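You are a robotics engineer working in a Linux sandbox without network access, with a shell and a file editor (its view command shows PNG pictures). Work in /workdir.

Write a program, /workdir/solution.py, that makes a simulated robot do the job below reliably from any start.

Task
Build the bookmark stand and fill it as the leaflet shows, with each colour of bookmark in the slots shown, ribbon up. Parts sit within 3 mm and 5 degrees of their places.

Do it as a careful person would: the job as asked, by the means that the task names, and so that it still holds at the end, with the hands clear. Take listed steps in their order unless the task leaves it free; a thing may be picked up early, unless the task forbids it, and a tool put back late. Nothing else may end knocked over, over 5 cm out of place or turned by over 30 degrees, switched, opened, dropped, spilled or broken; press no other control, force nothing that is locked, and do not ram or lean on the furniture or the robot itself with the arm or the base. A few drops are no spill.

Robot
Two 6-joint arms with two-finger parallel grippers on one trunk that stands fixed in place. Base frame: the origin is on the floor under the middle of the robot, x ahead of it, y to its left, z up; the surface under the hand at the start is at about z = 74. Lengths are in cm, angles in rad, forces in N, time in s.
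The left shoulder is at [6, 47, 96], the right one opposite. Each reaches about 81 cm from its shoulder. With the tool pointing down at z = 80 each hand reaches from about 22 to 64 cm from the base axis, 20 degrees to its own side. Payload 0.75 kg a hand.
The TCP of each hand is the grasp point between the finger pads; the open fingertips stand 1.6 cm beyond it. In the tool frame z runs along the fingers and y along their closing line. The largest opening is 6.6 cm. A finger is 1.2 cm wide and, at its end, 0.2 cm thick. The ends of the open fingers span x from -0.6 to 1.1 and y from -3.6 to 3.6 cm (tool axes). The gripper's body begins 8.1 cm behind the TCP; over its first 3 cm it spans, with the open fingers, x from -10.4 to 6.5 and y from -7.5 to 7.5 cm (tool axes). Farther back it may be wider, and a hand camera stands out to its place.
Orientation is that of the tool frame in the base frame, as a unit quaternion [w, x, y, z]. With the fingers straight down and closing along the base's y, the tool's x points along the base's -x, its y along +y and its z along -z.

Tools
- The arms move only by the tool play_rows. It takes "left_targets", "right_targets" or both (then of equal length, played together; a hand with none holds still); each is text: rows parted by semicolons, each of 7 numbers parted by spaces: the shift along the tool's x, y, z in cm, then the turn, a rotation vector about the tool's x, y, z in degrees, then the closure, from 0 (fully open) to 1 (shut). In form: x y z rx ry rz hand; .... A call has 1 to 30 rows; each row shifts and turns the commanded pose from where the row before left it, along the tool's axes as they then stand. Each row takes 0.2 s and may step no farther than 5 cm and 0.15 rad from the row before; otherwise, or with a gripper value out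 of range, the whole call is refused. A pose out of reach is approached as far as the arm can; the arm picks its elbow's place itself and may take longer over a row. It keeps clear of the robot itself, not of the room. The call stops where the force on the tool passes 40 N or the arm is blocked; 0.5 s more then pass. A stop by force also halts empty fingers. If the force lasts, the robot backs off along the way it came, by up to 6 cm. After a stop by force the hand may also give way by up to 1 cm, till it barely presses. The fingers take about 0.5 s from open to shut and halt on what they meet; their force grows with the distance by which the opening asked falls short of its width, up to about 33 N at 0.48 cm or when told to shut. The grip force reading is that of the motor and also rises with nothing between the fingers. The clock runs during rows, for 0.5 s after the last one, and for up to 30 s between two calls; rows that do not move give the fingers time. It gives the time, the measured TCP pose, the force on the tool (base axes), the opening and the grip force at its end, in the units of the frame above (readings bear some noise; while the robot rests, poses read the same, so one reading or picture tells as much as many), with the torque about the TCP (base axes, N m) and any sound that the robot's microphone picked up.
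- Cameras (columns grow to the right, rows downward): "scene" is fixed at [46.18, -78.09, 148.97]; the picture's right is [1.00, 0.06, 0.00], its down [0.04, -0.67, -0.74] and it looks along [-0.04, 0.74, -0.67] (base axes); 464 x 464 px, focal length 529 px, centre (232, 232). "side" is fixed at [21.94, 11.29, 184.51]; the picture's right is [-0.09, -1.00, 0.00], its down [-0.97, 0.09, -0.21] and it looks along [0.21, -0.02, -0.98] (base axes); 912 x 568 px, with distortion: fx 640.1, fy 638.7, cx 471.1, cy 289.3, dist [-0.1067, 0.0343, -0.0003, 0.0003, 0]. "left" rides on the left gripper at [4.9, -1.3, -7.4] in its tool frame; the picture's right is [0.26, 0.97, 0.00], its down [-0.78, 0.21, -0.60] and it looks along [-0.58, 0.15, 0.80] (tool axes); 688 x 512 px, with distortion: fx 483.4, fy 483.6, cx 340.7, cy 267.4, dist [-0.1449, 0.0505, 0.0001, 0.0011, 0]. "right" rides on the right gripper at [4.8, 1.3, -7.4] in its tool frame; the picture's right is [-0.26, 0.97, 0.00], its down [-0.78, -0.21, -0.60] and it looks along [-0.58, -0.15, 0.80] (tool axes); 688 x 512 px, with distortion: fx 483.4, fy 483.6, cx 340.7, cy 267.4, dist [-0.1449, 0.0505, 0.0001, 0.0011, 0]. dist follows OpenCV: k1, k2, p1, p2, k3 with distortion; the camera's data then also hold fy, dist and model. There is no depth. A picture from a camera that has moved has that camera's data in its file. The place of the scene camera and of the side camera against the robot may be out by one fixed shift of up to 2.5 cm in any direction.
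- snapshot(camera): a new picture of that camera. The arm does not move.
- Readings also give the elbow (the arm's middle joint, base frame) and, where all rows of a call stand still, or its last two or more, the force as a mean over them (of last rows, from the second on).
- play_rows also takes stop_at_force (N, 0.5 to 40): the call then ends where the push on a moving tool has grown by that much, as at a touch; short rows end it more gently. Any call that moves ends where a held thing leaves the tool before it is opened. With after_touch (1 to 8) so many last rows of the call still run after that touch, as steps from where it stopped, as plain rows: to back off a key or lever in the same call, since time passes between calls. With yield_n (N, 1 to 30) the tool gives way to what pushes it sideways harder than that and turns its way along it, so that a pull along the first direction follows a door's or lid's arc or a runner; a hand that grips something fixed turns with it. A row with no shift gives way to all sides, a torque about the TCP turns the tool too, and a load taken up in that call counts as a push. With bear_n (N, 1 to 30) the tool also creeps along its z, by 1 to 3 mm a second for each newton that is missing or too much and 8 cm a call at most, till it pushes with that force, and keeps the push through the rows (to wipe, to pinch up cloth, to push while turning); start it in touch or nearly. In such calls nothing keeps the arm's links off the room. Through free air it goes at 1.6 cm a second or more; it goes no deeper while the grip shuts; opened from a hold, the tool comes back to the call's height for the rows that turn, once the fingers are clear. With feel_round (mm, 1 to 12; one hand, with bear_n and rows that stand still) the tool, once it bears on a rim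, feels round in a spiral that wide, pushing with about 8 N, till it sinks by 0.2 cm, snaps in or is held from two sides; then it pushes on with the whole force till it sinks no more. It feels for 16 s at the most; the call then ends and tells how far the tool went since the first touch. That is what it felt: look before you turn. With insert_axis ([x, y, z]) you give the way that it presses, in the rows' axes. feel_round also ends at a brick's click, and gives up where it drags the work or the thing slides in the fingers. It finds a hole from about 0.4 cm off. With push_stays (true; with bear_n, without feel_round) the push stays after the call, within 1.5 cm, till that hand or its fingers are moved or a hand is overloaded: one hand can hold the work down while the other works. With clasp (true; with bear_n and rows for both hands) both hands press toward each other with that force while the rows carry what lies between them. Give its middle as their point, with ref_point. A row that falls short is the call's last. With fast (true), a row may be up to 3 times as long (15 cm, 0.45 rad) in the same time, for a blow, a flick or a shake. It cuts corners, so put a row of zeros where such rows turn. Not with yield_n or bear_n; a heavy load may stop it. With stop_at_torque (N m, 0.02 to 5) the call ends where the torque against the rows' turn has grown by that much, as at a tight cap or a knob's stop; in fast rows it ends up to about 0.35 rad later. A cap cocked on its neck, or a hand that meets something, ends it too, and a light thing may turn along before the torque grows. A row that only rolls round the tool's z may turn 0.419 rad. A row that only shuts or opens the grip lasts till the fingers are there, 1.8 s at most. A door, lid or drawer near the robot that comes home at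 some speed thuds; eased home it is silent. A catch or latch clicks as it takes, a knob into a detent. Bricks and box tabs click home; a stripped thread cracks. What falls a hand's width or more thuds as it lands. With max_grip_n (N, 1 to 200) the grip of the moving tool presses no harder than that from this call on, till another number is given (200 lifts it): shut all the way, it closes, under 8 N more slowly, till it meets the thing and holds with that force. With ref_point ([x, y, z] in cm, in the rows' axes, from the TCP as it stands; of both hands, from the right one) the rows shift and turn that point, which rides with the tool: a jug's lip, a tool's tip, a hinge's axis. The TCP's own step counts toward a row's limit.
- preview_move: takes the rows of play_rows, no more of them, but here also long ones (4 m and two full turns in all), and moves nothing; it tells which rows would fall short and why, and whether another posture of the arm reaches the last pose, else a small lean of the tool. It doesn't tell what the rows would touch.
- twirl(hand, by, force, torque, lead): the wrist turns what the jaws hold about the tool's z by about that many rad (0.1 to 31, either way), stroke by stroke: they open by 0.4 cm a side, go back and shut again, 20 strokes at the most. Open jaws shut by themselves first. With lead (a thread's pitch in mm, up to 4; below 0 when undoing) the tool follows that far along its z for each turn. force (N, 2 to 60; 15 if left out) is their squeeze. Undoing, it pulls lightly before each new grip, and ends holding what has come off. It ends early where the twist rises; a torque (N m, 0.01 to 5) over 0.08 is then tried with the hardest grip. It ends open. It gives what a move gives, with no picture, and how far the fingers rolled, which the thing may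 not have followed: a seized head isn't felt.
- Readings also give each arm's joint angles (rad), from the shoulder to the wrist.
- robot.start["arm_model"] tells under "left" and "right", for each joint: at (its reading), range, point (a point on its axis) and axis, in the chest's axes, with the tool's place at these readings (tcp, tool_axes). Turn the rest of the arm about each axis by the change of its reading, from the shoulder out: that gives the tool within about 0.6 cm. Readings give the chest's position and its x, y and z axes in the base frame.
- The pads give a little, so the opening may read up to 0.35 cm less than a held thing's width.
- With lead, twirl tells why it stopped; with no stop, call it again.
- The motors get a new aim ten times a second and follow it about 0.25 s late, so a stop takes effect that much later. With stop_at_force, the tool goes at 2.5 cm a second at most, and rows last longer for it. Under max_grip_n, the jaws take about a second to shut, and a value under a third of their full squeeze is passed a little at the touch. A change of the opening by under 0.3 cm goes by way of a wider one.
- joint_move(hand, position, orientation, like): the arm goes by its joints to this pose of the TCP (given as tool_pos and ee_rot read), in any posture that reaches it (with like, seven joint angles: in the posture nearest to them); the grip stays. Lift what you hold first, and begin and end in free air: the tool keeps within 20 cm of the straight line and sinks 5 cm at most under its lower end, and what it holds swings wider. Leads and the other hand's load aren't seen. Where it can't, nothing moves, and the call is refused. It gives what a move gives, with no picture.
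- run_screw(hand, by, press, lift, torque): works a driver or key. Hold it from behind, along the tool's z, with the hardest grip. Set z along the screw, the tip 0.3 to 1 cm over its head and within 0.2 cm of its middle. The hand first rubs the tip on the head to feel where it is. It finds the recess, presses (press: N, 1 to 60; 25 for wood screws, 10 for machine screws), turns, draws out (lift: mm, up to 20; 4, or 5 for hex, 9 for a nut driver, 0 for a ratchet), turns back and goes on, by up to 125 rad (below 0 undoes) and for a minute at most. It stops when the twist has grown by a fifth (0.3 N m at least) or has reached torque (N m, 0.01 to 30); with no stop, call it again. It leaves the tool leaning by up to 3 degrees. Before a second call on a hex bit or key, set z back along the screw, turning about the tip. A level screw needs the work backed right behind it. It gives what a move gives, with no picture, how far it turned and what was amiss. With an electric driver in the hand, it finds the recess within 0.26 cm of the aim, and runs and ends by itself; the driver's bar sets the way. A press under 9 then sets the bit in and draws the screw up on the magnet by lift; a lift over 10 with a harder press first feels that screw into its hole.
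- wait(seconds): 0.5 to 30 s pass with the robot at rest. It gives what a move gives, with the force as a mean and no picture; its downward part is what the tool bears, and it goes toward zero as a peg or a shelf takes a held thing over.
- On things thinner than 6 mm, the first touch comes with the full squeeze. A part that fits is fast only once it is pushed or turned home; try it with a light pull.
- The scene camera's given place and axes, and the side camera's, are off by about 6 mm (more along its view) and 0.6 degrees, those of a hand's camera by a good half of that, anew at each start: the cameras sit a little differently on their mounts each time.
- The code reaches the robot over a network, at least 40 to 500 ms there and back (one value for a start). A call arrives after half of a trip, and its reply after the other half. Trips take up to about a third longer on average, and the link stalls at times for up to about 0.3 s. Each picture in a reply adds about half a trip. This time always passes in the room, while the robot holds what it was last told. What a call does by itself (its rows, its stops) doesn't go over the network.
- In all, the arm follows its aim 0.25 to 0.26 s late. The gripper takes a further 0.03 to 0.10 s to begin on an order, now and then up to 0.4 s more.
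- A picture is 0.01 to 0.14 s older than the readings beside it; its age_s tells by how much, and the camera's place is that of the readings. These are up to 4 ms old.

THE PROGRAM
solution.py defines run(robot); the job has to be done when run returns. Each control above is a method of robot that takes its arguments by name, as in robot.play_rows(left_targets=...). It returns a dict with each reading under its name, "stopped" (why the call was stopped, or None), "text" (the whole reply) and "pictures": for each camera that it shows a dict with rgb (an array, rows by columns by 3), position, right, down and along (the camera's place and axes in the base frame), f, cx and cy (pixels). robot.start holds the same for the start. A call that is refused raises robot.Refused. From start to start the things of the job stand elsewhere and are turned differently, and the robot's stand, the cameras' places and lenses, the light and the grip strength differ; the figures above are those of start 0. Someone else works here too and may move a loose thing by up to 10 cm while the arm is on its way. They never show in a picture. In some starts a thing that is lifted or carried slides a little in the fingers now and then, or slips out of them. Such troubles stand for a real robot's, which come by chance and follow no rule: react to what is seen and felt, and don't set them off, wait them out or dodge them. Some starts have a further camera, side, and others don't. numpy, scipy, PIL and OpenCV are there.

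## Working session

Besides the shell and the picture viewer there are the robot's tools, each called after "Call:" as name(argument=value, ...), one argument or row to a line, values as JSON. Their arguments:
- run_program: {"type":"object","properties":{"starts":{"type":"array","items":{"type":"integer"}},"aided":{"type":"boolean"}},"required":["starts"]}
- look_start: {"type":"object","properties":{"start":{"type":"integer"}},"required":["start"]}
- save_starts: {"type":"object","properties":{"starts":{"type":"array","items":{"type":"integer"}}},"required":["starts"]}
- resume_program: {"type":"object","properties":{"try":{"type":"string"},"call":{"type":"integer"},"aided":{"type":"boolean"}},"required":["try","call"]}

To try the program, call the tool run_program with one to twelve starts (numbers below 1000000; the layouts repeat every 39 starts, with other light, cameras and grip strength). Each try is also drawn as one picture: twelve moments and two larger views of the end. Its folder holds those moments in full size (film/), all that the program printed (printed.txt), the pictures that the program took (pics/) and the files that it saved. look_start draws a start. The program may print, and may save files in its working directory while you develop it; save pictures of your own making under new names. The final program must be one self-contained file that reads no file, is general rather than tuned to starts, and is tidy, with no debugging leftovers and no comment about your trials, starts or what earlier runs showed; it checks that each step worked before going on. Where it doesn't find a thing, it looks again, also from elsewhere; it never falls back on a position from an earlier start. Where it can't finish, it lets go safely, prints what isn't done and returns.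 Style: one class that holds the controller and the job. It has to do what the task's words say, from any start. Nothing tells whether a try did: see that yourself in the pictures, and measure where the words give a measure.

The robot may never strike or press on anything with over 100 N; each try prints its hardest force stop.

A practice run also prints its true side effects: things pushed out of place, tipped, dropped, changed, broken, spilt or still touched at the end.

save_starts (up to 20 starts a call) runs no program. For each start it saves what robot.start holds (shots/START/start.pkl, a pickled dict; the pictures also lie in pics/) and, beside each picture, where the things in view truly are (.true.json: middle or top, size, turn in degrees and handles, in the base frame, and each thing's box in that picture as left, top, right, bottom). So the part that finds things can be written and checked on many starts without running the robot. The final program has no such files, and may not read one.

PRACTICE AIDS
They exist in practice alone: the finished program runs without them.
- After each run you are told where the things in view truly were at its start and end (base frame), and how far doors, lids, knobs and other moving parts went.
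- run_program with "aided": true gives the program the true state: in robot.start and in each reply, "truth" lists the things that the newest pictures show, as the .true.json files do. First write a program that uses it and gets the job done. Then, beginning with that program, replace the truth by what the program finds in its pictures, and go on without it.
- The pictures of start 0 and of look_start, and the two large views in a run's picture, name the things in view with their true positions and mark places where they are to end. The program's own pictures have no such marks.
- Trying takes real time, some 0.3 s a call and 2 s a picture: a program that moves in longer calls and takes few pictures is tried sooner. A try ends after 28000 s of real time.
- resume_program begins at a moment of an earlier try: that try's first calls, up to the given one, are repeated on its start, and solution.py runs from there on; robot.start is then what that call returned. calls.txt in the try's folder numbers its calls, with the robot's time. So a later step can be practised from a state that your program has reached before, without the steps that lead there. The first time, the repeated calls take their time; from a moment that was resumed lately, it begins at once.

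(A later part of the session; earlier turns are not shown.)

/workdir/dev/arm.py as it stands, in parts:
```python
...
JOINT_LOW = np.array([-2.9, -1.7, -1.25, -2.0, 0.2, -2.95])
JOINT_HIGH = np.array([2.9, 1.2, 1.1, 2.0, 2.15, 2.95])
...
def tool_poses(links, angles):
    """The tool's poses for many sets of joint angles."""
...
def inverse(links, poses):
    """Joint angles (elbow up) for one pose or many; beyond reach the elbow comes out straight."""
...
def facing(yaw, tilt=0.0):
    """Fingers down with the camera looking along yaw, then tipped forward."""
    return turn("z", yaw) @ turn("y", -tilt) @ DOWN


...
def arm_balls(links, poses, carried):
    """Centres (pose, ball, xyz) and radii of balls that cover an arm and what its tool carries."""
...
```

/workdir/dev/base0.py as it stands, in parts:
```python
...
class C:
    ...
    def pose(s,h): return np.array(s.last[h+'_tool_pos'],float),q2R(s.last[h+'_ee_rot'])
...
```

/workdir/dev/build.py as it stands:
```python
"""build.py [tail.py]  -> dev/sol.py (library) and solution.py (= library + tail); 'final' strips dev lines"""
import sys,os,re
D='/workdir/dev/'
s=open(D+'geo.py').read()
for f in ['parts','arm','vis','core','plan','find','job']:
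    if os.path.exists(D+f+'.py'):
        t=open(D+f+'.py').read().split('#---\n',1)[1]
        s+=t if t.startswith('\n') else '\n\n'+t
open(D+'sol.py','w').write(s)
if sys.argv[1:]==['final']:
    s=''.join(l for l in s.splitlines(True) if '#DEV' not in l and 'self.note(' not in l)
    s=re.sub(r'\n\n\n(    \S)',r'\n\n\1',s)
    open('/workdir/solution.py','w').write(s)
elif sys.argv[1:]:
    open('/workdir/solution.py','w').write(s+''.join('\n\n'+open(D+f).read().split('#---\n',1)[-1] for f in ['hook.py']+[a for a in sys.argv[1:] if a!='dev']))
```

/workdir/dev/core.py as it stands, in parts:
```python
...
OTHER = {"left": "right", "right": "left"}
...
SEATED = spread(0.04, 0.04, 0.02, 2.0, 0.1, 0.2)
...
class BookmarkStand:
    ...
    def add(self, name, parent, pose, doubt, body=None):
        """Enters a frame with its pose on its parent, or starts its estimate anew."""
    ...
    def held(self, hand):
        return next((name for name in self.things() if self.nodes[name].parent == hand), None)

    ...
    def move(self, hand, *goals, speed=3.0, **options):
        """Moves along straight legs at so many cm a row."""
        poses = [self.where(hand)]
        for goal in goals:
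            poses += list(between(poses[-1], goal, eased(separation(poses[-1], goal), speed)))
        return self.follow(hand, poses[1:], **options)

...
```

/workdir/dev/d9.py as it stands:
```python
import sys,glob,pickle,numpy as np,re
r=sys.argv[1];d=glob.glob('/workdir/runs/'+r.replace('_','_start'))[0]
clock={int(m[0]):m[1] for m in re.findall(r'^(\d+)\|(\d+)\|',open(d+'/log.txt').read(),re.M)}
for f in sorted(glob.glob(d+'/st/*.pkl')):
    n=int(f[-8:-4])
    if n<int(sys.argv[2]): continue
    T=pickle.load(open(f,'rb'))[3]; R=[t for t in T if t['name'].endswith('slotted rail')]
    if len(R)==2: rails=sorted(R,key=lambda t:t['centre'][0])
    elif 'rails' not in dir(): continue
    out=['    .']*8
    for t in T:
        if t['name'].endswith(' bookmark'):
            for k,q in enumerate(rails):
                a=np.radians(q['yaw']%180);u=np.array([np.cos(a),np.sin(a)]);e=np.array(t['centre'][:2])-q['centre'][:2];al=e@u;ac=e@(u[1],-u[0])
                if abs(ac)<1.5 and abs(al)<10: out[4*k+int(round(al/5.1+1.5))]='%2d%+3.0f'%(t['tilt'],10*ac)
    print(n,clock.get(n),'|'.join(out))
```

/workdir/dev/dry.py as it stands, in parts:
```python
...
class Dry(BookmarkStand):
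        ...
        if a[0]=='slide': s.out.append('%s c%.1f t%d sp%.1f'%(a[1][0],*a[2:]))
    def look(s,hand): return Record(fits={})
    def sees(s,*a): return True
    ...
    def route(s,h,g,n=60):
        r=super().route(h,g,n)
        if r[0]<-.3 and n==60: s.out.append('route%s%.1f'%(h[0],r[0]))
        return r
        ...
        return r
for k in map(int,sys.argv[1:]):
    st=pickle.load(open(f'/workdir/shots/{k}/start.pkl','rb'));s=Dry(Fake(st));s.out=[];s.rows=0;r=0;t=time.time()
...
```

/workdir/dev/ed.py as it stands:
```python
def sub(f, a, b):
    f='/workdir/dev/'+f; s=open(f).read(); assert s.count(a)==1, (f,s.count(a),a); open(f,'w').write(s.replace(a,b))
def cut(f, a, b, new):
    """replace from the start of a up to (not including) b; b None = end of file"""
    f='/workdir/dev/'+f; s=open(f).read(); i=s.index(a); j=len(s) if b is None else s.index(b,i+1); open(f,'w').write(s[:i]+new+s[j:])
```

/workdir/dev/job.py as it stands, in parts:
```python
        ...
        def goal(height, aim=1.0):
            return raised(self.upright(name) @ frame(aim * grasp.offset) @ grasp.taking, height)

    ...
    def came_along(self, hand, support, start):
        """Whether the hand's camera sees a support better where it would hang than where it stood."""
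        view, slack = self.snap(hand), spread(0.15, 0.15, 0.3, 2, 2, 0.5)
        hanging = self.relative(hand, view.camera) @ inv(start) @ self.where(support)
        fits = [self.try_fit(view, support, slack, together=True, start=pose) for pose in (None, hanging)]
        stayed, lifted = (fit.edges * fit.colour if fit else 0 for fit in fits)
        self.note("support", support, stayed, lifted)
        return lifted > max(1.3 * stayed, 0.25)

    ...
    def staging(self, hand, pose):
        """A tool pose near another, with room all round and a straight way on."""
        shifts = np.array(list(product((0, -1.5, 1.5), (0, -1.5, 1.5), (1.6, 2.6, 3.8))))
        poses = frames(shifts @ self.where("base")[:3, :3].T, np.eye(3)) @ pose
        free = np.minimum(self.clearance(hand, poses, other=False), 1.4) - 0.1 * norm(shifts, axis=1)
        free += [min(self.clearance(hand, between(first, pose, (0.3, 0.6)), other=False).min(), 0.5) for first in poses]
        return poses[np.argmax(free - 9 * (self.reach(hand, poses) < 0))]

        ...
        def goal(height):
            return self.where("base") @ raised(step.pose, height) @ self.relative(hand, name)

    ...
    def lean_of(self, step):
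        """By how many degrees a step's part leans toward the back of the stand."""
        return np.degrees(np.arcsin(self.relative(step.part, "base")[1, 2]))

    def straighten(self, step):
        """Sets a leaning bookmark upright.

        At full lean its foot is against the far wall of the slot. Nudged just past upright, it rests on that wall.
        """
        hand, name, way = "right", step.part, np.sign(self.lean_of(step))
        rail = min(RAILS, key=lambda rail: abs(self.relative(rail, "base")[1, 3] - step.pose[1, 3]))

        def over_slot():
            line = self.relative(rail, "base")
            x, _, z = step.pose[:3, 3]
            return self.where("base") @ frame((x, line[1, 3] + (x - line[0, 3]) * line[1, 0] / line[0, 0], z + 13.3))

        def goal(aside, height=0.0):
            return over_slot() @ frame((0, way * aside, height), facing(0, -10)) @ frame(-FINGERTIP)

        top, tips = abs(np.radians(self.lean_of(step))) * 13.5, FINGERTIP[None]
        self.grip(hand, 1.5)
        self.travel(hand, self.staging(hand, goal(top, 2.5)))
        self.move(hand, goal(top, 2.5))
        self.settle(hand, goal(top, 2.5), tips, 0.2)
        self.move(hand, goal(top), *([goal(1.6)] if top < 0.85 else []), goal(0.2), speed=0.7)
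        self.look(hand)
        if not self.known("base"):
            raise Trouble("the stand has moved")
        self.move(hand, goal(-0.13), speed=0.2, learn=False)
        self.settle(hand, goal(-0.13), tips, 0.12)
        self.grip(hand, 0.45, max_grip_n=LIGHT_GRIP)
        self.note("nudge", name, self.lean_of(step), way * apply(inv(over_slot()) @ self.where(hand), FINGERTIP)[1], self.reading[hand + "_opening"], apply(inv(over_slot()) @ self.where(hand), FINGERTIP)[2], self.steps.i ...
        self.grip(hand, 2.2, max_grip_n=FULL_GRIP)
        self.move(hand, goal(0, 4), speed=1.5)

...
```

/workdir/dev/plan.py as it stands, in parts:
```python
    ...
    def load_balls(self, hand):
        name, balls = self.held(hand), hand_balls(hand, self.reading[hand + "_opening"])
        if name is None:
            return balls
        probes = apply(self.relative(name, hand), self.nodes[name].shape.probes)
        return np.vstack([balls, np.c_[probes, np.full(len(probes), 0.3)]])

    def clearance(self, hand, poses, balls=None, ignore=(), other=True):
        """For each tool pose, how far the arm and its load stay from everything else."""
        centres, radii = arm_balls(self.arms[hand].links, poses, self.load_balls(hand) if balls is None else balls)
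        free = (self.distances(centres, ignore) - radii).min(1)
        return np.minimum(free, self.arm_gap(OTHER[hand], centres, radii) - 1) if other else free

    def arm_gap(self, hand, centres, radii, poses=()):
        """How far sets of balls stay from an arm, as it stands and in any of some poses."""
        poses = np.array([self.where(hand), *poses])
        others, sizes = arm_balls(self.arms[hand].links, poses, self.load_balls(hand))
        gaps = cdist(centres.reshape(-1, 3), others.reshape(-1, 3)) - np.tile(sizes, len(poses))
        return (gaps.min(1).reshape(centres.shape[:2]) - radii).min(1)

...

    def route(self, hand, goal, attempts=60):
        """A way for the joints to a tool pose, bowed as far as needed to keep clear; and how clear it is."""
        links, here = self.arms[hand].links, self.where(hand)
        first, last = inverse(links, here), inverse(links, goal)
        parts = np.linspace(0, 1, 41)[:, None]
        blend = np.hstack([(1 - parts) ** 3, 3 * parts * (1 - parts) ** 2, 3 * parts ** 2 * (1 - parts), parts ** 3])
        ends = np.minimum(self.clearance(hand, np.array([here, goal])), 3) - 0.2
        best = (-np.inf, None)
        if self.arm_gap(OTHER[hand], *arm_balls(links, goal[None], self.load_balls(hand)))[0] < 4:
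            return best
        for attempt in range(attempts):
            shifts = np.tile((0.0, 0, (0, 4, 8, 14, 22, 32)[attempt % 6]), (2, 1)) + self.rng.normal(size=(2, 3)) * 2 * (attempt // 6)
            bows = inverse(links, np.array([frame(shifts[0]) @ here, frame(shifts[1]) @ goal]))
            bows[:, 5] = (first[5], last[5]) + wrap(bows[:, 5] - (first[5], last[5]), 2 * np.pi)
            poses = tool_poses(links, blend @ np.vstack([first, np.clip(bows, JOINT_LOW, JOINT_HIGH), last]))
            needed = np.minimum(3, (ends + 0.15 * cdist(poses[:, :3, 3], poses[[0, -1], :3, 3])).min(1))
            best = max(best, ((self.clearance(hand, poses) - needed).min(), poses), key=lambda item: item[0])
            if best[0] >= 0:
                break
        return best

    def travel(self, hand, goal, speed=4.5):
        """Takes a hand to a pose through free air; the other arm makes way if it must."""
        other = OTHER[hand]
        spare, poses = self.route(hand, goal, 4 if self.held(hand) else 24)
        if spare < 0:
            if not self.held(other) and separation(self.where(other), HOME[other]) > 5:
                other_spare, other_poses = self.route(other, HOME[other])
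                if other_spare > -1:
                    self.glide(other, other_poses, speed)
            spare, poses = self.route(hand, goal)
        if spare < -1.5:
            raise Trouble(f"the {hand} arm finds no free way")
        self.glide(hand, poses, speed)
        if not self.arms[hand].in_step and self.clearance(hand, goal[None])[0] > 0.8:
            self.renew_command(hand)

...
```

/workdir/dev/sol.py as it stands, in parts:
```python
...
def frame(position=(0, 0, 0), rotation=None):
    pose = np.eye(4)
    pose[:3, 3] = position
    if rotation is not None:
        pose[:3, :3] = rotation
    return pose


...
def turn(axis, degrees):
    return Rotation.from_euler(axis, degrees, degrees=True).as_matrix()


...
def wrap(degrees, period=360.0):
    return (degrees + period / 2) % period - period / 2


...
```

```bash
cd /workdir/dev && python3 - <<'E'
from ed import *
sub('dry.py',"    def look(s,hand)","""        if a[0]=='TROUBLE': s.out.append('TROUBLE '+a[1])
        if a[0]=='DONE' and a[1]: s.out.append('UNDONE %d'%len(a[1]))
        if a[0]=='nudge': t=s.steps[a[-1]+6];s.add(t.part,'base',t.pose,SEATED)
        if a[0]=='STEP' and a[1]=='tidy_bookmarks':
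            for t in s.steps[6:]: s.add(t.part,'base',t.pose@frame(rotation=turn('x',np.random.choice([-4.7,-2,2,4.7]))),SEATED)
    def came_along(s,*a): return False
    def settle(s,*a): return True
    def look(s,hand)""")
E
export OMP_NUM_THREADS=1; python3 build.py dev; (python3 dry.py $(seq 0 2 38) > /tmp/dry_a.txt 2>&1 &) ; timeout 560 python3 dry.py $(seq 1 2 37) > /tmp/dry_b.txt 2>&1; sleep 15; cat /tmp/dry_a.txt /tmp/dry_b.txt | sort -n | python3 -c "
import sys,re
for l in sys.stdin:
    w=l.split();print(*w[:3],*[x for x in w[3:] if not re.match(r'\w+\*?:',x) or float(x.split('/')[-1])>(2.5 if '*' in x or x[0]=='s' else .8)])
" | cut -c1-220
```

```text
0 10s 2054 r c1.2 t0 sp0.4 r1*:0,0/-90/3.4 REACH-0.12 REACH-0.12 REACH-0.12 REACH-0.12 REACH-0.12 REACH-0.11 REACH-0.12 REACH-0.05 REACH-0.12 REACH-0.11
The stand is built and filled.
The stand is built and filled.
The stand is built and filled.
The stand is built and filled.
The stand is built and filled.
The stand is built and filled.
The stand is built and filled.
The stand is built and filled.
The stand is built and filled.
The stand is built and filled.
The stand is built and filled.
The stand is built and filled.
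The stand is built and filled.
The stand is built and filled.
The stand is built and filled.
The stand is built and filled.
The stand is built and filled.
The stand is built and filled.
The stand is built and filled.
The stand is built and filled.
The stand is built and filled.
The stand is built and filled.
The stand is built and filled.
The stand is built and filled.
The stand is built and filled.
The stand is built and filled.
The stand is built and filled.
The stand is built and filled.
The stand is built and filled.
The stand is built and filled.
The stand is built and filled.
The stand is built and filled.
The stand is built and filled.
The stand is built and filled.
The stand is built and filled.
The stand is built and filled.
The stand is built and filled.
The stand is built and filled.
The stand is built and filled.
1 9s 1974 r c1.4 t0 sp0.9 r1*:0,0/-89/3.4 router-0.4 router-1.2 REACH-0.12 REACH-0.12 REACH-0.12 REACH-0.12 REACH-0.12 REACH-0.10 REACH-0.12 REACH-0.12 REACH-0.12 REACH-0.11
2 10s 1993 l c0.3 t15 sp0.3 r1*:0,0/-89/3.4 router-0.6 REACH-0.12 REACH-0.12 REACH-0.12 REACH-0.12 REACH-0.12 REACH-0.11 REACH-0.12 REACH-0.12 REACH-0.12 REACH-0.11
3 9s 2110 r c1.5 t0 sp0.9 r1*:0,0/-90/3.4 router-1.1 router-0.6 REACH-0.12 REACH-0.12 REACH-0.12 REACH-0.12 REACH-0.12 REACH-0.10 REACH-0.12 REACH-0.12 REACH-0.12 REACH-0.11
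4 9s 2105 l c1.2 t25 sp0.3 r1*:0,0/-89/3.4 router-1.2 REACH-0.12 REACH-0.12 REACH-0.12 REACH-0.12 REACH-0.12 REACH-0.11 REACH-0.12 REACH-0.12 REACH-0.12 REACH-0.11
5 10s 2150 r c1.3 t0 sp0.5 r1*:0,0/-89/3.4 router-1.2 REACH-0.12 REACH-0.12 REACH-0.12 REACH-0.12 REACH-0.12 REACH-0.11 REACH-0.12 REACH-0.05 REACH-0.12 REACH-0.11
6 8s 1900 l c1.4 t0 sp2.0 r1*:0,0/-89/3.4 REACH-0.12 REACH-0.12 REACH-0.12 REACH-0.12 REACH-0.12 REACH-0.11 REACH-0.12 REACH-0.07 REACH-0.12 REACH-0.11
7 8s 1982 r c0.8 t0 sp2.0 r1*:0,0/-89/3.4 router-0.4 router-0.6 REACH-0.12 REACH-0.12 REACH-0.12 REACH-0.12 REACH-0.12 REACH-0.10 REACH-0.12 REACH-0.07 REACH-0.12 REACH-0.11
8 7s 1940 l c0.2 t0 sp0.1 r1*:0,0/-89/3.4 router-0.4 REACH-0.12 REACH-0.12 REACH-0.12 REACH-0.12 REACH-0.12 REACH-0.10 REACH-0.12 REACH-0.12 REACH-0.12 REACH-0.11
9 8s 1975 l c0.1 t0 sp1.5 r1*:0,0/-89/3.4 router-0.5 router-1.4 REACH-0.12 REACH-0.12 REACH-0.12 REACH-0.12 REACH-0.12 REACH-0.11 REACH-0.12 REACH-0.12 REACH-0.12 REACH-0.11
10 9s 2193 r c1.5 t0 sp0.8 r1*:0,0/-89/3.4 REACH-0.12 REACH-0.12 REACH-0.12 REACH-0.12 REACH-0.12 REACH-0.11 REACH-0.12 REACH-0.12 REACH-0.12 REACH-0.11
11 9s 2052 l c0.1 t0 sp0.6 r1*:0,0/-89/3.4 router-1.2 REACH-0.12 REACH-0.12 REACH-0.12 REACH-0.12 REACH-0.12 REACH-0.11 REACH-0.12 REACH-0.12 REACH-0.12 REACH-0.11
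12 9s 2029 l c0.1 t0 sp1.0 r1*:0,0/-89/3.4 router-0.6 router-1.4 REACH-0.12 REACH-0.12 REACH-0.12 REACH-0.12 REACH-0.12 REACH-0.11 REACH-0.12 REACH-0.05 REACH-0.12 REACH-0.11
13 9s 1942 l c0.3 t0 sp2.0 r1*:0,0/-89/3.4 router-0.6 REACH-0.12 REACH-0.12 REACH-0.12 REACH-0.12 REACH-0.12 REACH-0.11 REACH-0.12 REACH-0.07 REACH-0.12 REACH-0.11
14 7s 2008 l c1.1 t0 sp2.0 r1*:0,0/-90/3.4 router-1.2 REACH-0.12 REACH-0.12 REACH-0.12 REACH-0.12 REACH-0.12 REACH-0.10 REACH-0.12 REACH-0.12 REACH-0.12 REACH-0.11
15 9s 2030 l c0.8 t0 sp0.0 r1*:0,0/-89/3.4 router-0.4 router-0.6 REACH-0.12 REACH-0.12 REACH-0.12 REACH-0.12 REACH-0.12 REACH-0.11 REACH-0.12 REACH-0.12 REACH-0.12 REACH-0.11
16 8s 2005 l c0.7 t0 sp1.1 r1*:0,0/-89/3.4 router-1.2 REACH-0.12 REACH-0.12 REACH-0.12 REACH-0.12 REACH-0.12 REACH-0.11 REACH-0.12 REACH-0.05 REACH-0.12 REACH-0.11
17 8s 2045 r c1.4 t0 sp1.6 r1*:0,0/-90/3.4 REACH-0.12 REACH-0.12 REACH-0.12 REACH-0.12 REACH-0.12 REACH-0.11 REACH-0.12 REACH-0.07 REACH-0.12 REACH-0.12
18 8s 1880 l c1.2 t0 sp0.2 r1*:0,0/-90/3.4 router-0.5 router-0.4 router-0.5 REACH-0.12 REACH-0.12 REACH-0.12 REACH-0.12 REACH-0.12 REACH-0.11 REACH-0.12 REACH-0.07 REACH-0.12 REACH-0.11
19 8s 1890 r c1.1 t0 sp2.0 r2*:0,0/-89/3.4 router-0.4 router-0.6 REACH-0.12 REACH-0.12 REACH-0.12 REACH-0.12 REACH-0.12 REACH-0.11 REACH-0.12 REACH-0.12 REACH-0.12 REACH-0.11
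20 8s 2043 l c1.5 t-5 sp2.0 r1*:0,0/90/3.4 router-1.2 REACH-0.12 REACH-0.12 REACH-0.12 REACH-0.12 REACH-0.12 REACH-0.11 REACH-0.12 REACH-0.12 REACH-0.12 REACH-0.11
21 11s 2079 r c0.4 t5 sp0.1 r1*:0,0/-89/3.4 router-0.6 router-1.2 REACH-0.13 REACH-0.13 REACH-0.13 REACH-0.13 REACH-0.13 REACH-0.11 REACH-0.13 REACH-0.13 REACH-0.13 REACH-0.11
22 9s 1985 l c0.5 t0 sp0.5 r1*:0,0/-89/3.4 router-0.3 router-0.6 REACH-0.12 REACH-0.12 REACH-0.12 REACH-0.12 REACH-0.12 REACH-0.10 REACH-0.12 REACH-0.05 REACH-0.12 REACH-0.11
23 8s 2045 l c4.5 t25 sp0.9 r1*:0,0/-89/3.4 router-0.7 router-1.2 REACH-0.12 REACH-0.12 REACH-0.12 REACH-0.12 REACH-0.12 REACH-0.10 REACH-0.12 REACH-0.12 REACH-0.12 REACH-0.11
24 9s 2089 l c1.4 t20 sp0.7 r1*:0,0/-89/3.4 router-0.4 router-0.8 router-0.6 REACH-0.13 REACH-0.13 REACH-0.13 REACH-0.13 REACH-0.13 REACH-0.10 REACH-0.13 REACH-0.13 REACH-0.13 REACH-0.11
25 10s 1980 l c0.1 t0 sp0.7 r1*:0,0/-89/3.4 router-0.3 router-0.6 router-0.7 router-1.2 REACH-0.12 REACH-0.12 REACH-0.12 REACH-0.12 REACH-0.12 REACH-0.10 REACH-0.12 REACH-0.05 REACH-0.12 REACH-0.11
26 8s 2075 l c1.2 t-5 sp2.0 r1*:0,0/-89/3.4 router-0.7 router-1.2 REACH-0.12 REACH-0.12 REACH-0.12 REACH-0.12 REACH-0.12 REACH-0.11 REACH-0.12 REACH-0.12 REACH-0.12 REACH-0.11
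27 8s 1946 l c1.1 t0 sp0.4 r1*:0,0/-89/3.4 router-0.6 router-1.2 REACH-0.12 REACH-0.12 REACH-0.12 REACH-0.12 REACH-0.12 REACH-0.11 REACH-0.12 REACH-0.05 REACH-0.12 REACH-0.11
28 7s 1949 l c1.1 t0 sp0.9 r1*:0,0/-89/3.4 REACH-0.12 REACH-0.12 REACH-0.12 REACH-0.12 REACH-0.12 REACH-0.10 REACH-0.12 REACH-0.12 REACH-0.12 REACH-0.11
29 8s 1990 l c1.2 t0 sp2.0 r1*:0,0/-89/3.4 router-0.4 router-0.6 REACH-0.12 REACH-0.12 REACH-0.12 REACH-0.12 REACH-0.12 REACH-0.10 REACH-0.12 REACH-0.12 REACH-0.12 REACH-0.11
30 9s 2079 l c0.1 t0 sp1.4 r1*:0,0/-89/3.4 router-0.8 router-1.4 REACH-0.12 REACH-0.12 REACH-0.12 REACH-0.12 REACH-0.12 REACH-0.10 REACH-0.12 REACH-0.07 REACH-0.12 REACH-0.11
31 8s 2072 l c0.2 t10 sp0.7 r1*:0,0/89/3.4 router-1.4 REACH-0.12 REACH-0.12 REACH-0.12 REACH-0.12 REACH-0.12 REACH-0.10 REACH-0.12 REACH-0.12 REACH-0.12 REACH-0.11
32 8s 2060 r c1.2 t0 sp0.2 r1*:0,0/-89/3.4 router-1.0 router-0.5 router-0.6 REACH-0.12 REACH-0.12 REACH-0.12 REACH-0.12 REACH-0.12 REACH-0.11 REACH-0.12 REACH-0.12 REACH-0.12 REACH-0.11
33 8s 2080 l c0.5 t20 sp0.6 r1*:0,0/-89/3.4 router-0.5 router-1.2 REACH-0.12 REACH-0.12 REACH-0.12 REACH-0.12 REACH-0.12 REACH-0.11 REACH-0.12 REACH-0.12 REACH-0.12 REACH-0.11
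34 8s 2051 l c0.2 t0 sp0.5 r1*:0,0/90/3.4 router-0.6 REACH-0.12 REACH-0.12 REACH-0.12 REACH-0.12 REACH-0.12 REACH-0.11 REACH-0.12 REACH-0.12 REACH-0.12 REACH-0.11
35 7s 1939 l c0.1 t0 sp0.9 r1*:0,0/-89/3.4 router-0.7 REACH-0.12 REACH-0.12 REACH-0.12 REACH-0.12 REACH-0.12 REACH-0.10 REACH-0.12 REACH-0.07 REACH-0.12 REACH-0.11
36 8s 1968 l c2.0 t25 sp0.2 r1*:0,0/-89/3.4 router-0.8 REACH-0.12 REACH-0.12 REACH-0.12 REACH-0.12 REACH-0.12 REACH-0.11 REACH-0.12 REACH-0.12 REACH-0.12 REACH-0.11
37 8s 1970 r c1.0 t0 sp1.1 r1*:0,0/-90/3.4 router-0.6 REACH-0.12 REACH-0.12 REACH-0.12 REACH-0.12 REACH-0.12 REACH-0.10 REACH-0.12 REACH-0.12 REACH-0.12 REACH-0.11
38 9s 2081 r c0.9 t0 sp0.5 r1*:0,0/-89/3.4 router-0.4 REACH-0.12 REACH-0.12 REACH-0.12 REACH-0.12 REACH-0.12 REACH-0.10 REACH-0.12 REACH-0.12 REACH-0.12 REACH-0.11
```

```bash
cd /workdir/dev && python3 - <<'E'
from ed import *
sub('job.py','''        hand, name, way = "right", step.part, np.sign(self.lean_of(step))
''','''        name, way = step.part, np.sign(self.lean_of(step))
        hand, yaw = ("left", 0) if step.pose[0, 3] < 0 else ("right", 180)
''')
sub('job.py','facing(0, -10))','facing(yaw, -5))')
sub('job.py','self.travel(hand, self.staging(hand, goal(top, 2.5)))','self.travel(hand, goal(top, 6))')
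sub('job.py','self.move(hand, goal(0, 4), speed=1.5)','self.move(hand, goal(0, 6), speed=2.0)')
sub('dry.py',"for k in map(int,sys.argv[1:]):","sol.print=lambda *a:None\nfor k in map(int,sys.argv[1:]):")
sub('dry.py',"        if a[0]=='nudge': t=","        if a[0]=='nudge': s.out.append('n%d'%a[-1]);t=")
E
export OMP_NUM_THREADS=1; python3 build.py dev; python3 dry.py 1 3 9 12 | cut -c1-900
```

```text
1 7s 2021 r c1.4 t0 sp0.9 s1:15,0/0/0.7 s2:15,12/0/1.8 bb:0,0/-89/0.0 r1*:0,0/-89/3.4 r2:0,0/-89/0.7 sign:0,0/-89/0.0 b2:-15,0/-89/0.1 b4:-10,0/-89/0.0 b1:-10,0/-89/0.0 b3:-10,0/-89/0.0 b8:-25,0/-89/0.2 b6:-15,0/-89/0.0 router-0.4 b7:-10,0/-89/0.0 b5:-10,0/-89/0.0 n7 REACH-0.12 REACH-0.06 n6 REACH-0.12 REACH-0.11 n5 n4 n3 n2 n1 n0
3 8s 2173 r c1.5 t0 sp0.9 r1:0,0/89/0.0 s1:15,0/0/0.6 s2:15,12/0/1.8 bb:0,0/-90/0.0 r1*:0,0/-90/3.4 r2:0,0/-90/0.7 sign:0,0/-90/0.0 b2:-15,0/-90/0.1 b4:-10,0/-90/0.0 b1:-10,0/-90/0.0 b3:-10,0/-90/0.0 b8:-25,0/-90/0.2 b6:-15,0/-90/0.0 router-1.1 b7:-10,0/-90/0.0 b5:-10,0/-90/0.0 n7 REACH-0.12 REACH-0.12 REACH-0.12 n6 REACH-0.12 REACH-0.11 n5 n4 n3 n2 n1 n0
9 10s 2025 l c0.1 t0 sp1.5 s1:15,0/0/0.4 s2:10,8/0/1.2 bb:0,0/-89/0.0 r1*:0,0/-89/3.4 r2:0,0/-89/0.5 sign:0,0/-89/0.0 b2:-15,0/-89/0.1 b4:-10,0/-89/0.0 b1:-10,0/-89/0.0 b3:-10,0/-89/0.0 b8:-25,0/-89/0.2 b6:-15,0/-89/0.0 router-0.5 b7:-10,0/-89/0.0 b5:-15,0/-89/0.0 n7 REACH-0.12 REACH-0.12 REACH-0.12 n6 REACH-0.12 REACH-0.11 n5 n4 n3 n2 n1 n0
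12 8s 2081 l c0.1 t0 sp1.0 r2:0,0/59/0.0 s1:15,0/0/0.3 s2:0,0/0/0.0 bb:0,0/-89/0.0 r1*:0,0/-89/3.4 r2:0,0/-89/0.4 sign:0,0/-89/0.0 b2:-15,0/-89/0.1 b4:-10,0/-89/0.0 b1:-10,0/-89/0.0 b3:-10,0/-89/0.0 b8:-25,0/-89/0.2 b6:-15,0/-89/0.0 router-0.6 b7:-10,0/-89/0.0 b5:-10,0/-89/0.0 n7 REACH-0.12 REACH-0.05 n6 REACH-0.12 REACH-0.11 n5 n4 n3 n2 n1 n0
```

```bash
cd /workdir/dev && python3 - <<'E'
from ed import *
sub('job.py','("left", 0) if step.pose[0, 3] < 0 else ("right", 180)','("left", 180) if step.pose[0, 3] < 0 else ("right", 0)')
sub('job.py','facing(yaw, -5))','facing(yaw, -15))')
sub('dry.py',"s.out.append('route%s%.1f'%(h[0],r[0]))","s.out.append('route%s%.1f/%.1f%s'%(h[0],r[0],s.clearance(h,r[1]).min(),'H'*bool(s.held(h))))")
E
export OMP_NUM_THREADS=1; python3 build.py dev; python3 dry.py 1 3 9 12 24 32 | sed 's/.*sign:[^ ]* //' | cut -c1-900
```

```text
b2:-15,0/-89/0.1 b4:-10,0/-89/0.0 b1:-10,0/-89/0.0 b3:-10,0/-89/0.0 b8:-25,0/-89/0.2 b6:-15,0/-89/0.0 router-0.4/0.8H b7:-10,0/-89/0.0 b5:-10,0/-89/0.0 n7 n6 n5 n4 n3 n2 n1 n0
b2:-15,0/-90/0.1 b4:-10,0/-90/0.0 b1:-10,0/-90/0.0 b3:-10,0/-90/0.0 b8:-25,0/-90/0.2 b6:-15,0/-90/0.0 router-1.1/-0.1H b7:-10,0/-90/0.0 b5:-10,0/-90/0.0 n7 n6 n5 n4 n3 n2 n1 n0
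b2:-15,0/-89/0.1 b4:-10,0/-89/0.0 b1:-10,0/-89/0.0 b3:-10,0/-89/0.0 b8:-25,0/-89/0.2 b6:-15,0/-89/0.0 router-0.5/0.5H b7:-10,0/-89/0.0 b5:-15,0/-89/0.0 n7 n6 n5 n4 n3 n2 n1 n0
b2:-15,0/-89/0.1 b4:-10,0/-89/0.0 b1:-10,0/-89/0.0 b3:-10,0/-89/0.0 b8:-25,0/-89/0.2 b6:-15,0/-89/0.0 router-0.6/1.0H b7:-10,0/-89/0.0 b5:-10,0/-89/0.0 n7 n6 n5 n4 n3 n2 n1 n0
b2:-15,0/-89/0.1 router-0.4/1.0H b4:-10,0/-89/0.0 b1:-10,0/-89/0.0 b3:-10,0/-89/0.0 b8:-25,0/-89/0.2 router-0.8/0.7H b6:-15,0/-89/0.0 b7:-10,0/-89/0.0 b5:-10,0/-89/0.0 n7 n6 n5 n4 n3 n2 n1 n0
b2:-15,0/-89/0.1 b4:-10,0/-89/0.0 b1:-10,0/-89/0.0 b3:-10,0/-89/0.0 b8:-25,0/-89/0.2 router-1.0/0.2H b6:-15,0/-89/0.0 router-0.5/0.5H b7:-10,0/-89/0.0 b5:-10,0/-89/0.0 n7 n6 n5 n4 n3 n2 n1 n0
```

```bash
cd /workdir/dev && python3 - <<'E'
from ed import *
cut('plan.py','        best = (-np.inf, None)\n        if self.arm_gap','    def travel','''        if self.arm_gap(OTHER[hand], *arm_balls(links, goal[None], self.load_balls(hand)))[0] < 4:
            return -np.inf, None
        best = Record(spare=-np.inf)
        for attempt in range(attempts):
            if attempt < 24 or attempt % 3 == 0:
                shifts = (0, 0, (0, 4, 8, 14, 22, 32)[attempt % 6]) + self.rng.normal(size=(2, 3)) * min(2 * (attempt // 6), 14)
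            else:
                shifts = best.shifts + self.rng.normal(size=(2, 3)) * 4
            bows = inverse(links, np.array([frame(shifts[0]) @ here, frame(shifts[1]) @ goal]))
            bows[:, 5] = (first[5], last[5]) + wrap(bows[:, 5] - (first[5], last[5]), 2 * np.pi)
            poses = tool_poses(links, blend @ np.vstack([first, np.clip(bows, JOINT_LOW, JOINT_HIGH), last]))
            needed = np.minimum(3, (ends + 0.15 * cdist(poses[:, :3, 3], poses[[0, -1], :3, 3])).min(1))
            spare = (self.clearance(hand, poses) - needed).min()
            if spare > best.spare:
                best = Record(spare=spare, poses=poses, shifts=shifts)
            if spare >= 0:
                break
        return best.spare, best.poses

''')
sub('plan.py','attempts=60','attempts=200')
sub('plan.py','if attempt < 24 or attempt % 3 == 0:','if attempt < 24 or attempt % 5 == 0:')
sub('plan.py','if spare < -1.5:','if spare < -1:')
sub('dry.py','n=60','n=200');sub('dry.py','n==60','n==200')
E
export OMP_NUM_THREADS=1; python3 build.py dev; (python3 dry.py $(seq 0 2 38) > /tmp/dry_a.txt 2>&1 &) ; timeout 560 python3 dry.py $(seq 1 2 37) > /tmp/dry_b.txt 2>&1; sleep 15; cat /tmp/dry_a.txt /tmp/dry_b.txt | wc -l; grep -ho "^[0-9]* \|route[^ ]*\|REACH[^ ]*\|TROUBLE.*\|NOVIEW\|UNDONE.*" /tmp/dry_[ab].txt | tr '\n' ' ' | cut -c1-1500
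```

```text
39
0  2  4  6  8  10  12  14  16  18  20  22  24  26  28  30  32  34  36  38  1  3  5  7  9  11  13  15  17  19  21  23  25  27  29  31  33  35  37  
```

```bash
cd /workdir/dev && echo /workdir/runs/020_start46/st/step394.state > resume.txt
```

```text
(no output)
```

Call:
resume_program(
  try="020_start46",
  call=394,
  aided=true,
)

```text
start 46: the program ran to its end; ended at 1002 s after 158 calls; force stops 0; side effects: none; picture: runs/023_start46/film.png
truly, at the start (base frame, cm): bookmark stand base middle [48.6, 5.7, 74.7], turned -140.0 degrees; stepped side middle [63.9, 44.7, 80.1], turned -90.0 degrees; stepped side middle [63.9, 30.3, 80.1], turned -90.0 degrees; slotted rail middle [46.3, 36.4, 75.9], turned 77.0 degrees; slotted rail middle [33.4, 42.5, 75.1], turned -69.0 degrees; pink sign middle [55.3, 37.5, 76.8], turned -90.0 degrees; blue back board middle [59.5, 37.5, 77.6], turned -90.0 degrees; green bookmark middle [59.4, -26.3, 82.7], turned -83.0 degrees; pink bookmark middle [51.3, -33.2, 82.7], turned -83.0 degrees; yellow bookmark middle [48.7, -16.0, 82.7], turned -83.0 degrees; blue bookmark middle [58.4, -20.6, 82.7], turned -83.0 degrees; yellow bookmark middle [60.2, -32.1, 82.7], turned -83.0 degrees; blue bookmark middle [50.5, -27.5, 82.7], turned -83.0 degrees; green bookmark middle [49.8, -21.7, 82.7], turned -83.0 degrees; pink bookmark middle [58.0, -14.8, 82.7], turned -83.0 degrees; wood parts board middle [54.5, 37.5, 75.9], turned -90.0 degrees
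truly, at the end (base frame, cm): bookmark stand base middle [29.8, 3.5, 74.7], turned -92.0 degrees; stepped side middle [29.4, -7.6, 77.7], turned -2.0 degrees; stepped side middle [30.1, 14.7, 77.7], turned -2.0 degrees; slotted rail middle [33.1, 3.4, 80.5], turned -92.0 degrees; slotted rail middle [27.6, 3.6, 77.3], turned -92.0 degrees; pink sign middle [24.4, 3.7, 77.6], turned -92.0 degrees; blue back board middle [35.2, 3.4, 81.4], turned -92.0 degrees; green bookmark middle [33.0, 0.8, 87.8], turned -92.0 degrees; pink bookmark middle [27.7, 6.2, 84.6], turned 87.0 degrees; yellow bookmark middle [27.3, 1.1, 84.6], turned -92.0 degrees; blue bookmark middle [33.0, 5.9, 87.8], turned -92.0 degrees; yellow bookmark middle [33.4, 11.0, 87.8], turned -92.0 degrees; blue bookmark middle [27.3, -4.1, 84.6], turned 87.0 degrees; green bookmark middle [27.7, 11.4, 84.6], turned 88.0 degrees; pink bookmark middle [32.9, -4.3, 87.8], turned -92.0 degrees; wood parts board middle [54.6, 37.5, 75.9], turned -90.0 degrees
```

```bash
cd /workdir/dev; ./lg 023_46 "support\|TROUBLE\|nudge\|leans\|DONE\|Error\|in hand\|TEXT" | cut -c1-150; python3 d9.py 023_46 90 | tail -14
```

```text
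8 support holder .443 .286
13 in hand [.24 -.05 .33 -.08 -.05 .2]
35 support holder .39 .22
40 in hand [.03 -.05 -.01 -.16 .51 .16]
65 support holder .4 .245
69 in hand [-.13 -.03 .18 -.06 .31 .08]
93 support holder .517 .305
98 in hand [.1 -.08 .24 -.2 .07 .01]
117 leans [5.03 -.02 4.88 .04 .64 5.42 .42 .22]
125 nudge bookmark 3 5.414 -.132 .5 .006 5
136 nudge bookmark 8 4.782 -.171 .61 .061 2
147 nudge bookmark 7 5.049 -.139 .43 -.014 0
154 leans [-.62 -.07 -.87 -.02 .45 -.76 .37 .39]
158 DONE []
97 870  0 -0| 5 +6| 0 -1| 5 +5| 0 +0| 1 -1| 5 +6| 0 +0
98 870  0 -0| 5 +6| 0 -1| 5 +5| 0 +0| 1 -1| 5 +6| 0 +0
100 873  0 -0| 5 +6| 0 -1| 5 +5| 0 +1| 1 -1| 5 +6| 0 +0
101 873  0 -0| 5 +6| 0 -1| 5 +5| 0 +1| 1 -1| 5 +6| 0 +0
106 880  0 -0| 5 +6| 0 -1| 5 +5| 0 +1| 0 -0| 5 +6| 0 +0
108 883  0 -0| 5 +6| 0 +0| 5 +5| 1 +1| 0 -0| 5 +6| 0 +0
112 889  0 -0| 5 +6| 0 +0| 5 +5| 0 -0| 0 -0| 5 +6| 0 +0
114 892  0 -0| 5 +6| 0 +0| 5 +5| 0 -0| 0 -0| 5 +6| 0 +0
117 902  0 -0| 5 +6| 0 +0| 5 +5| 0 -0| 0 -0| 5 +6| 0 +0
123 917  0 -0| 5 +6| 0 +0| 5 +5| 0 +1| 0 -0| 3 +4| 0 +0
134 944  0 -0| 4 +4| 0 +0| 5 +5| 0 +1| 0 -0| 1 -2| 0 +0
144 967  0 -0| 1 -2| 0 +0| 3 +3| 0 +1| 0 -0| 2 -2| 0 +0
152 985  0 -0| 1 -2| 0 +0| 1 -2| 0 +1| 0 -0| 2 -2| 0 +0
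154 990  0 -0| 1 -2| 0 +0| 1 -2| 0 +1| 0 -0| 2 -2| 0 +0
```

```bash
cd /workdir/dev && sed -i 's/goal(-0.13)/goal(-0.04)/g; s/lifted > max(1.3 \* stayed/lifted > max(1.2 * stayed/' job.py && OMP_NUM_THREADS=1 python3 build.py dev; df -h /workdir | tail -1
```

```text
/dev/vda        252G  6.1G   76G   8% /
```

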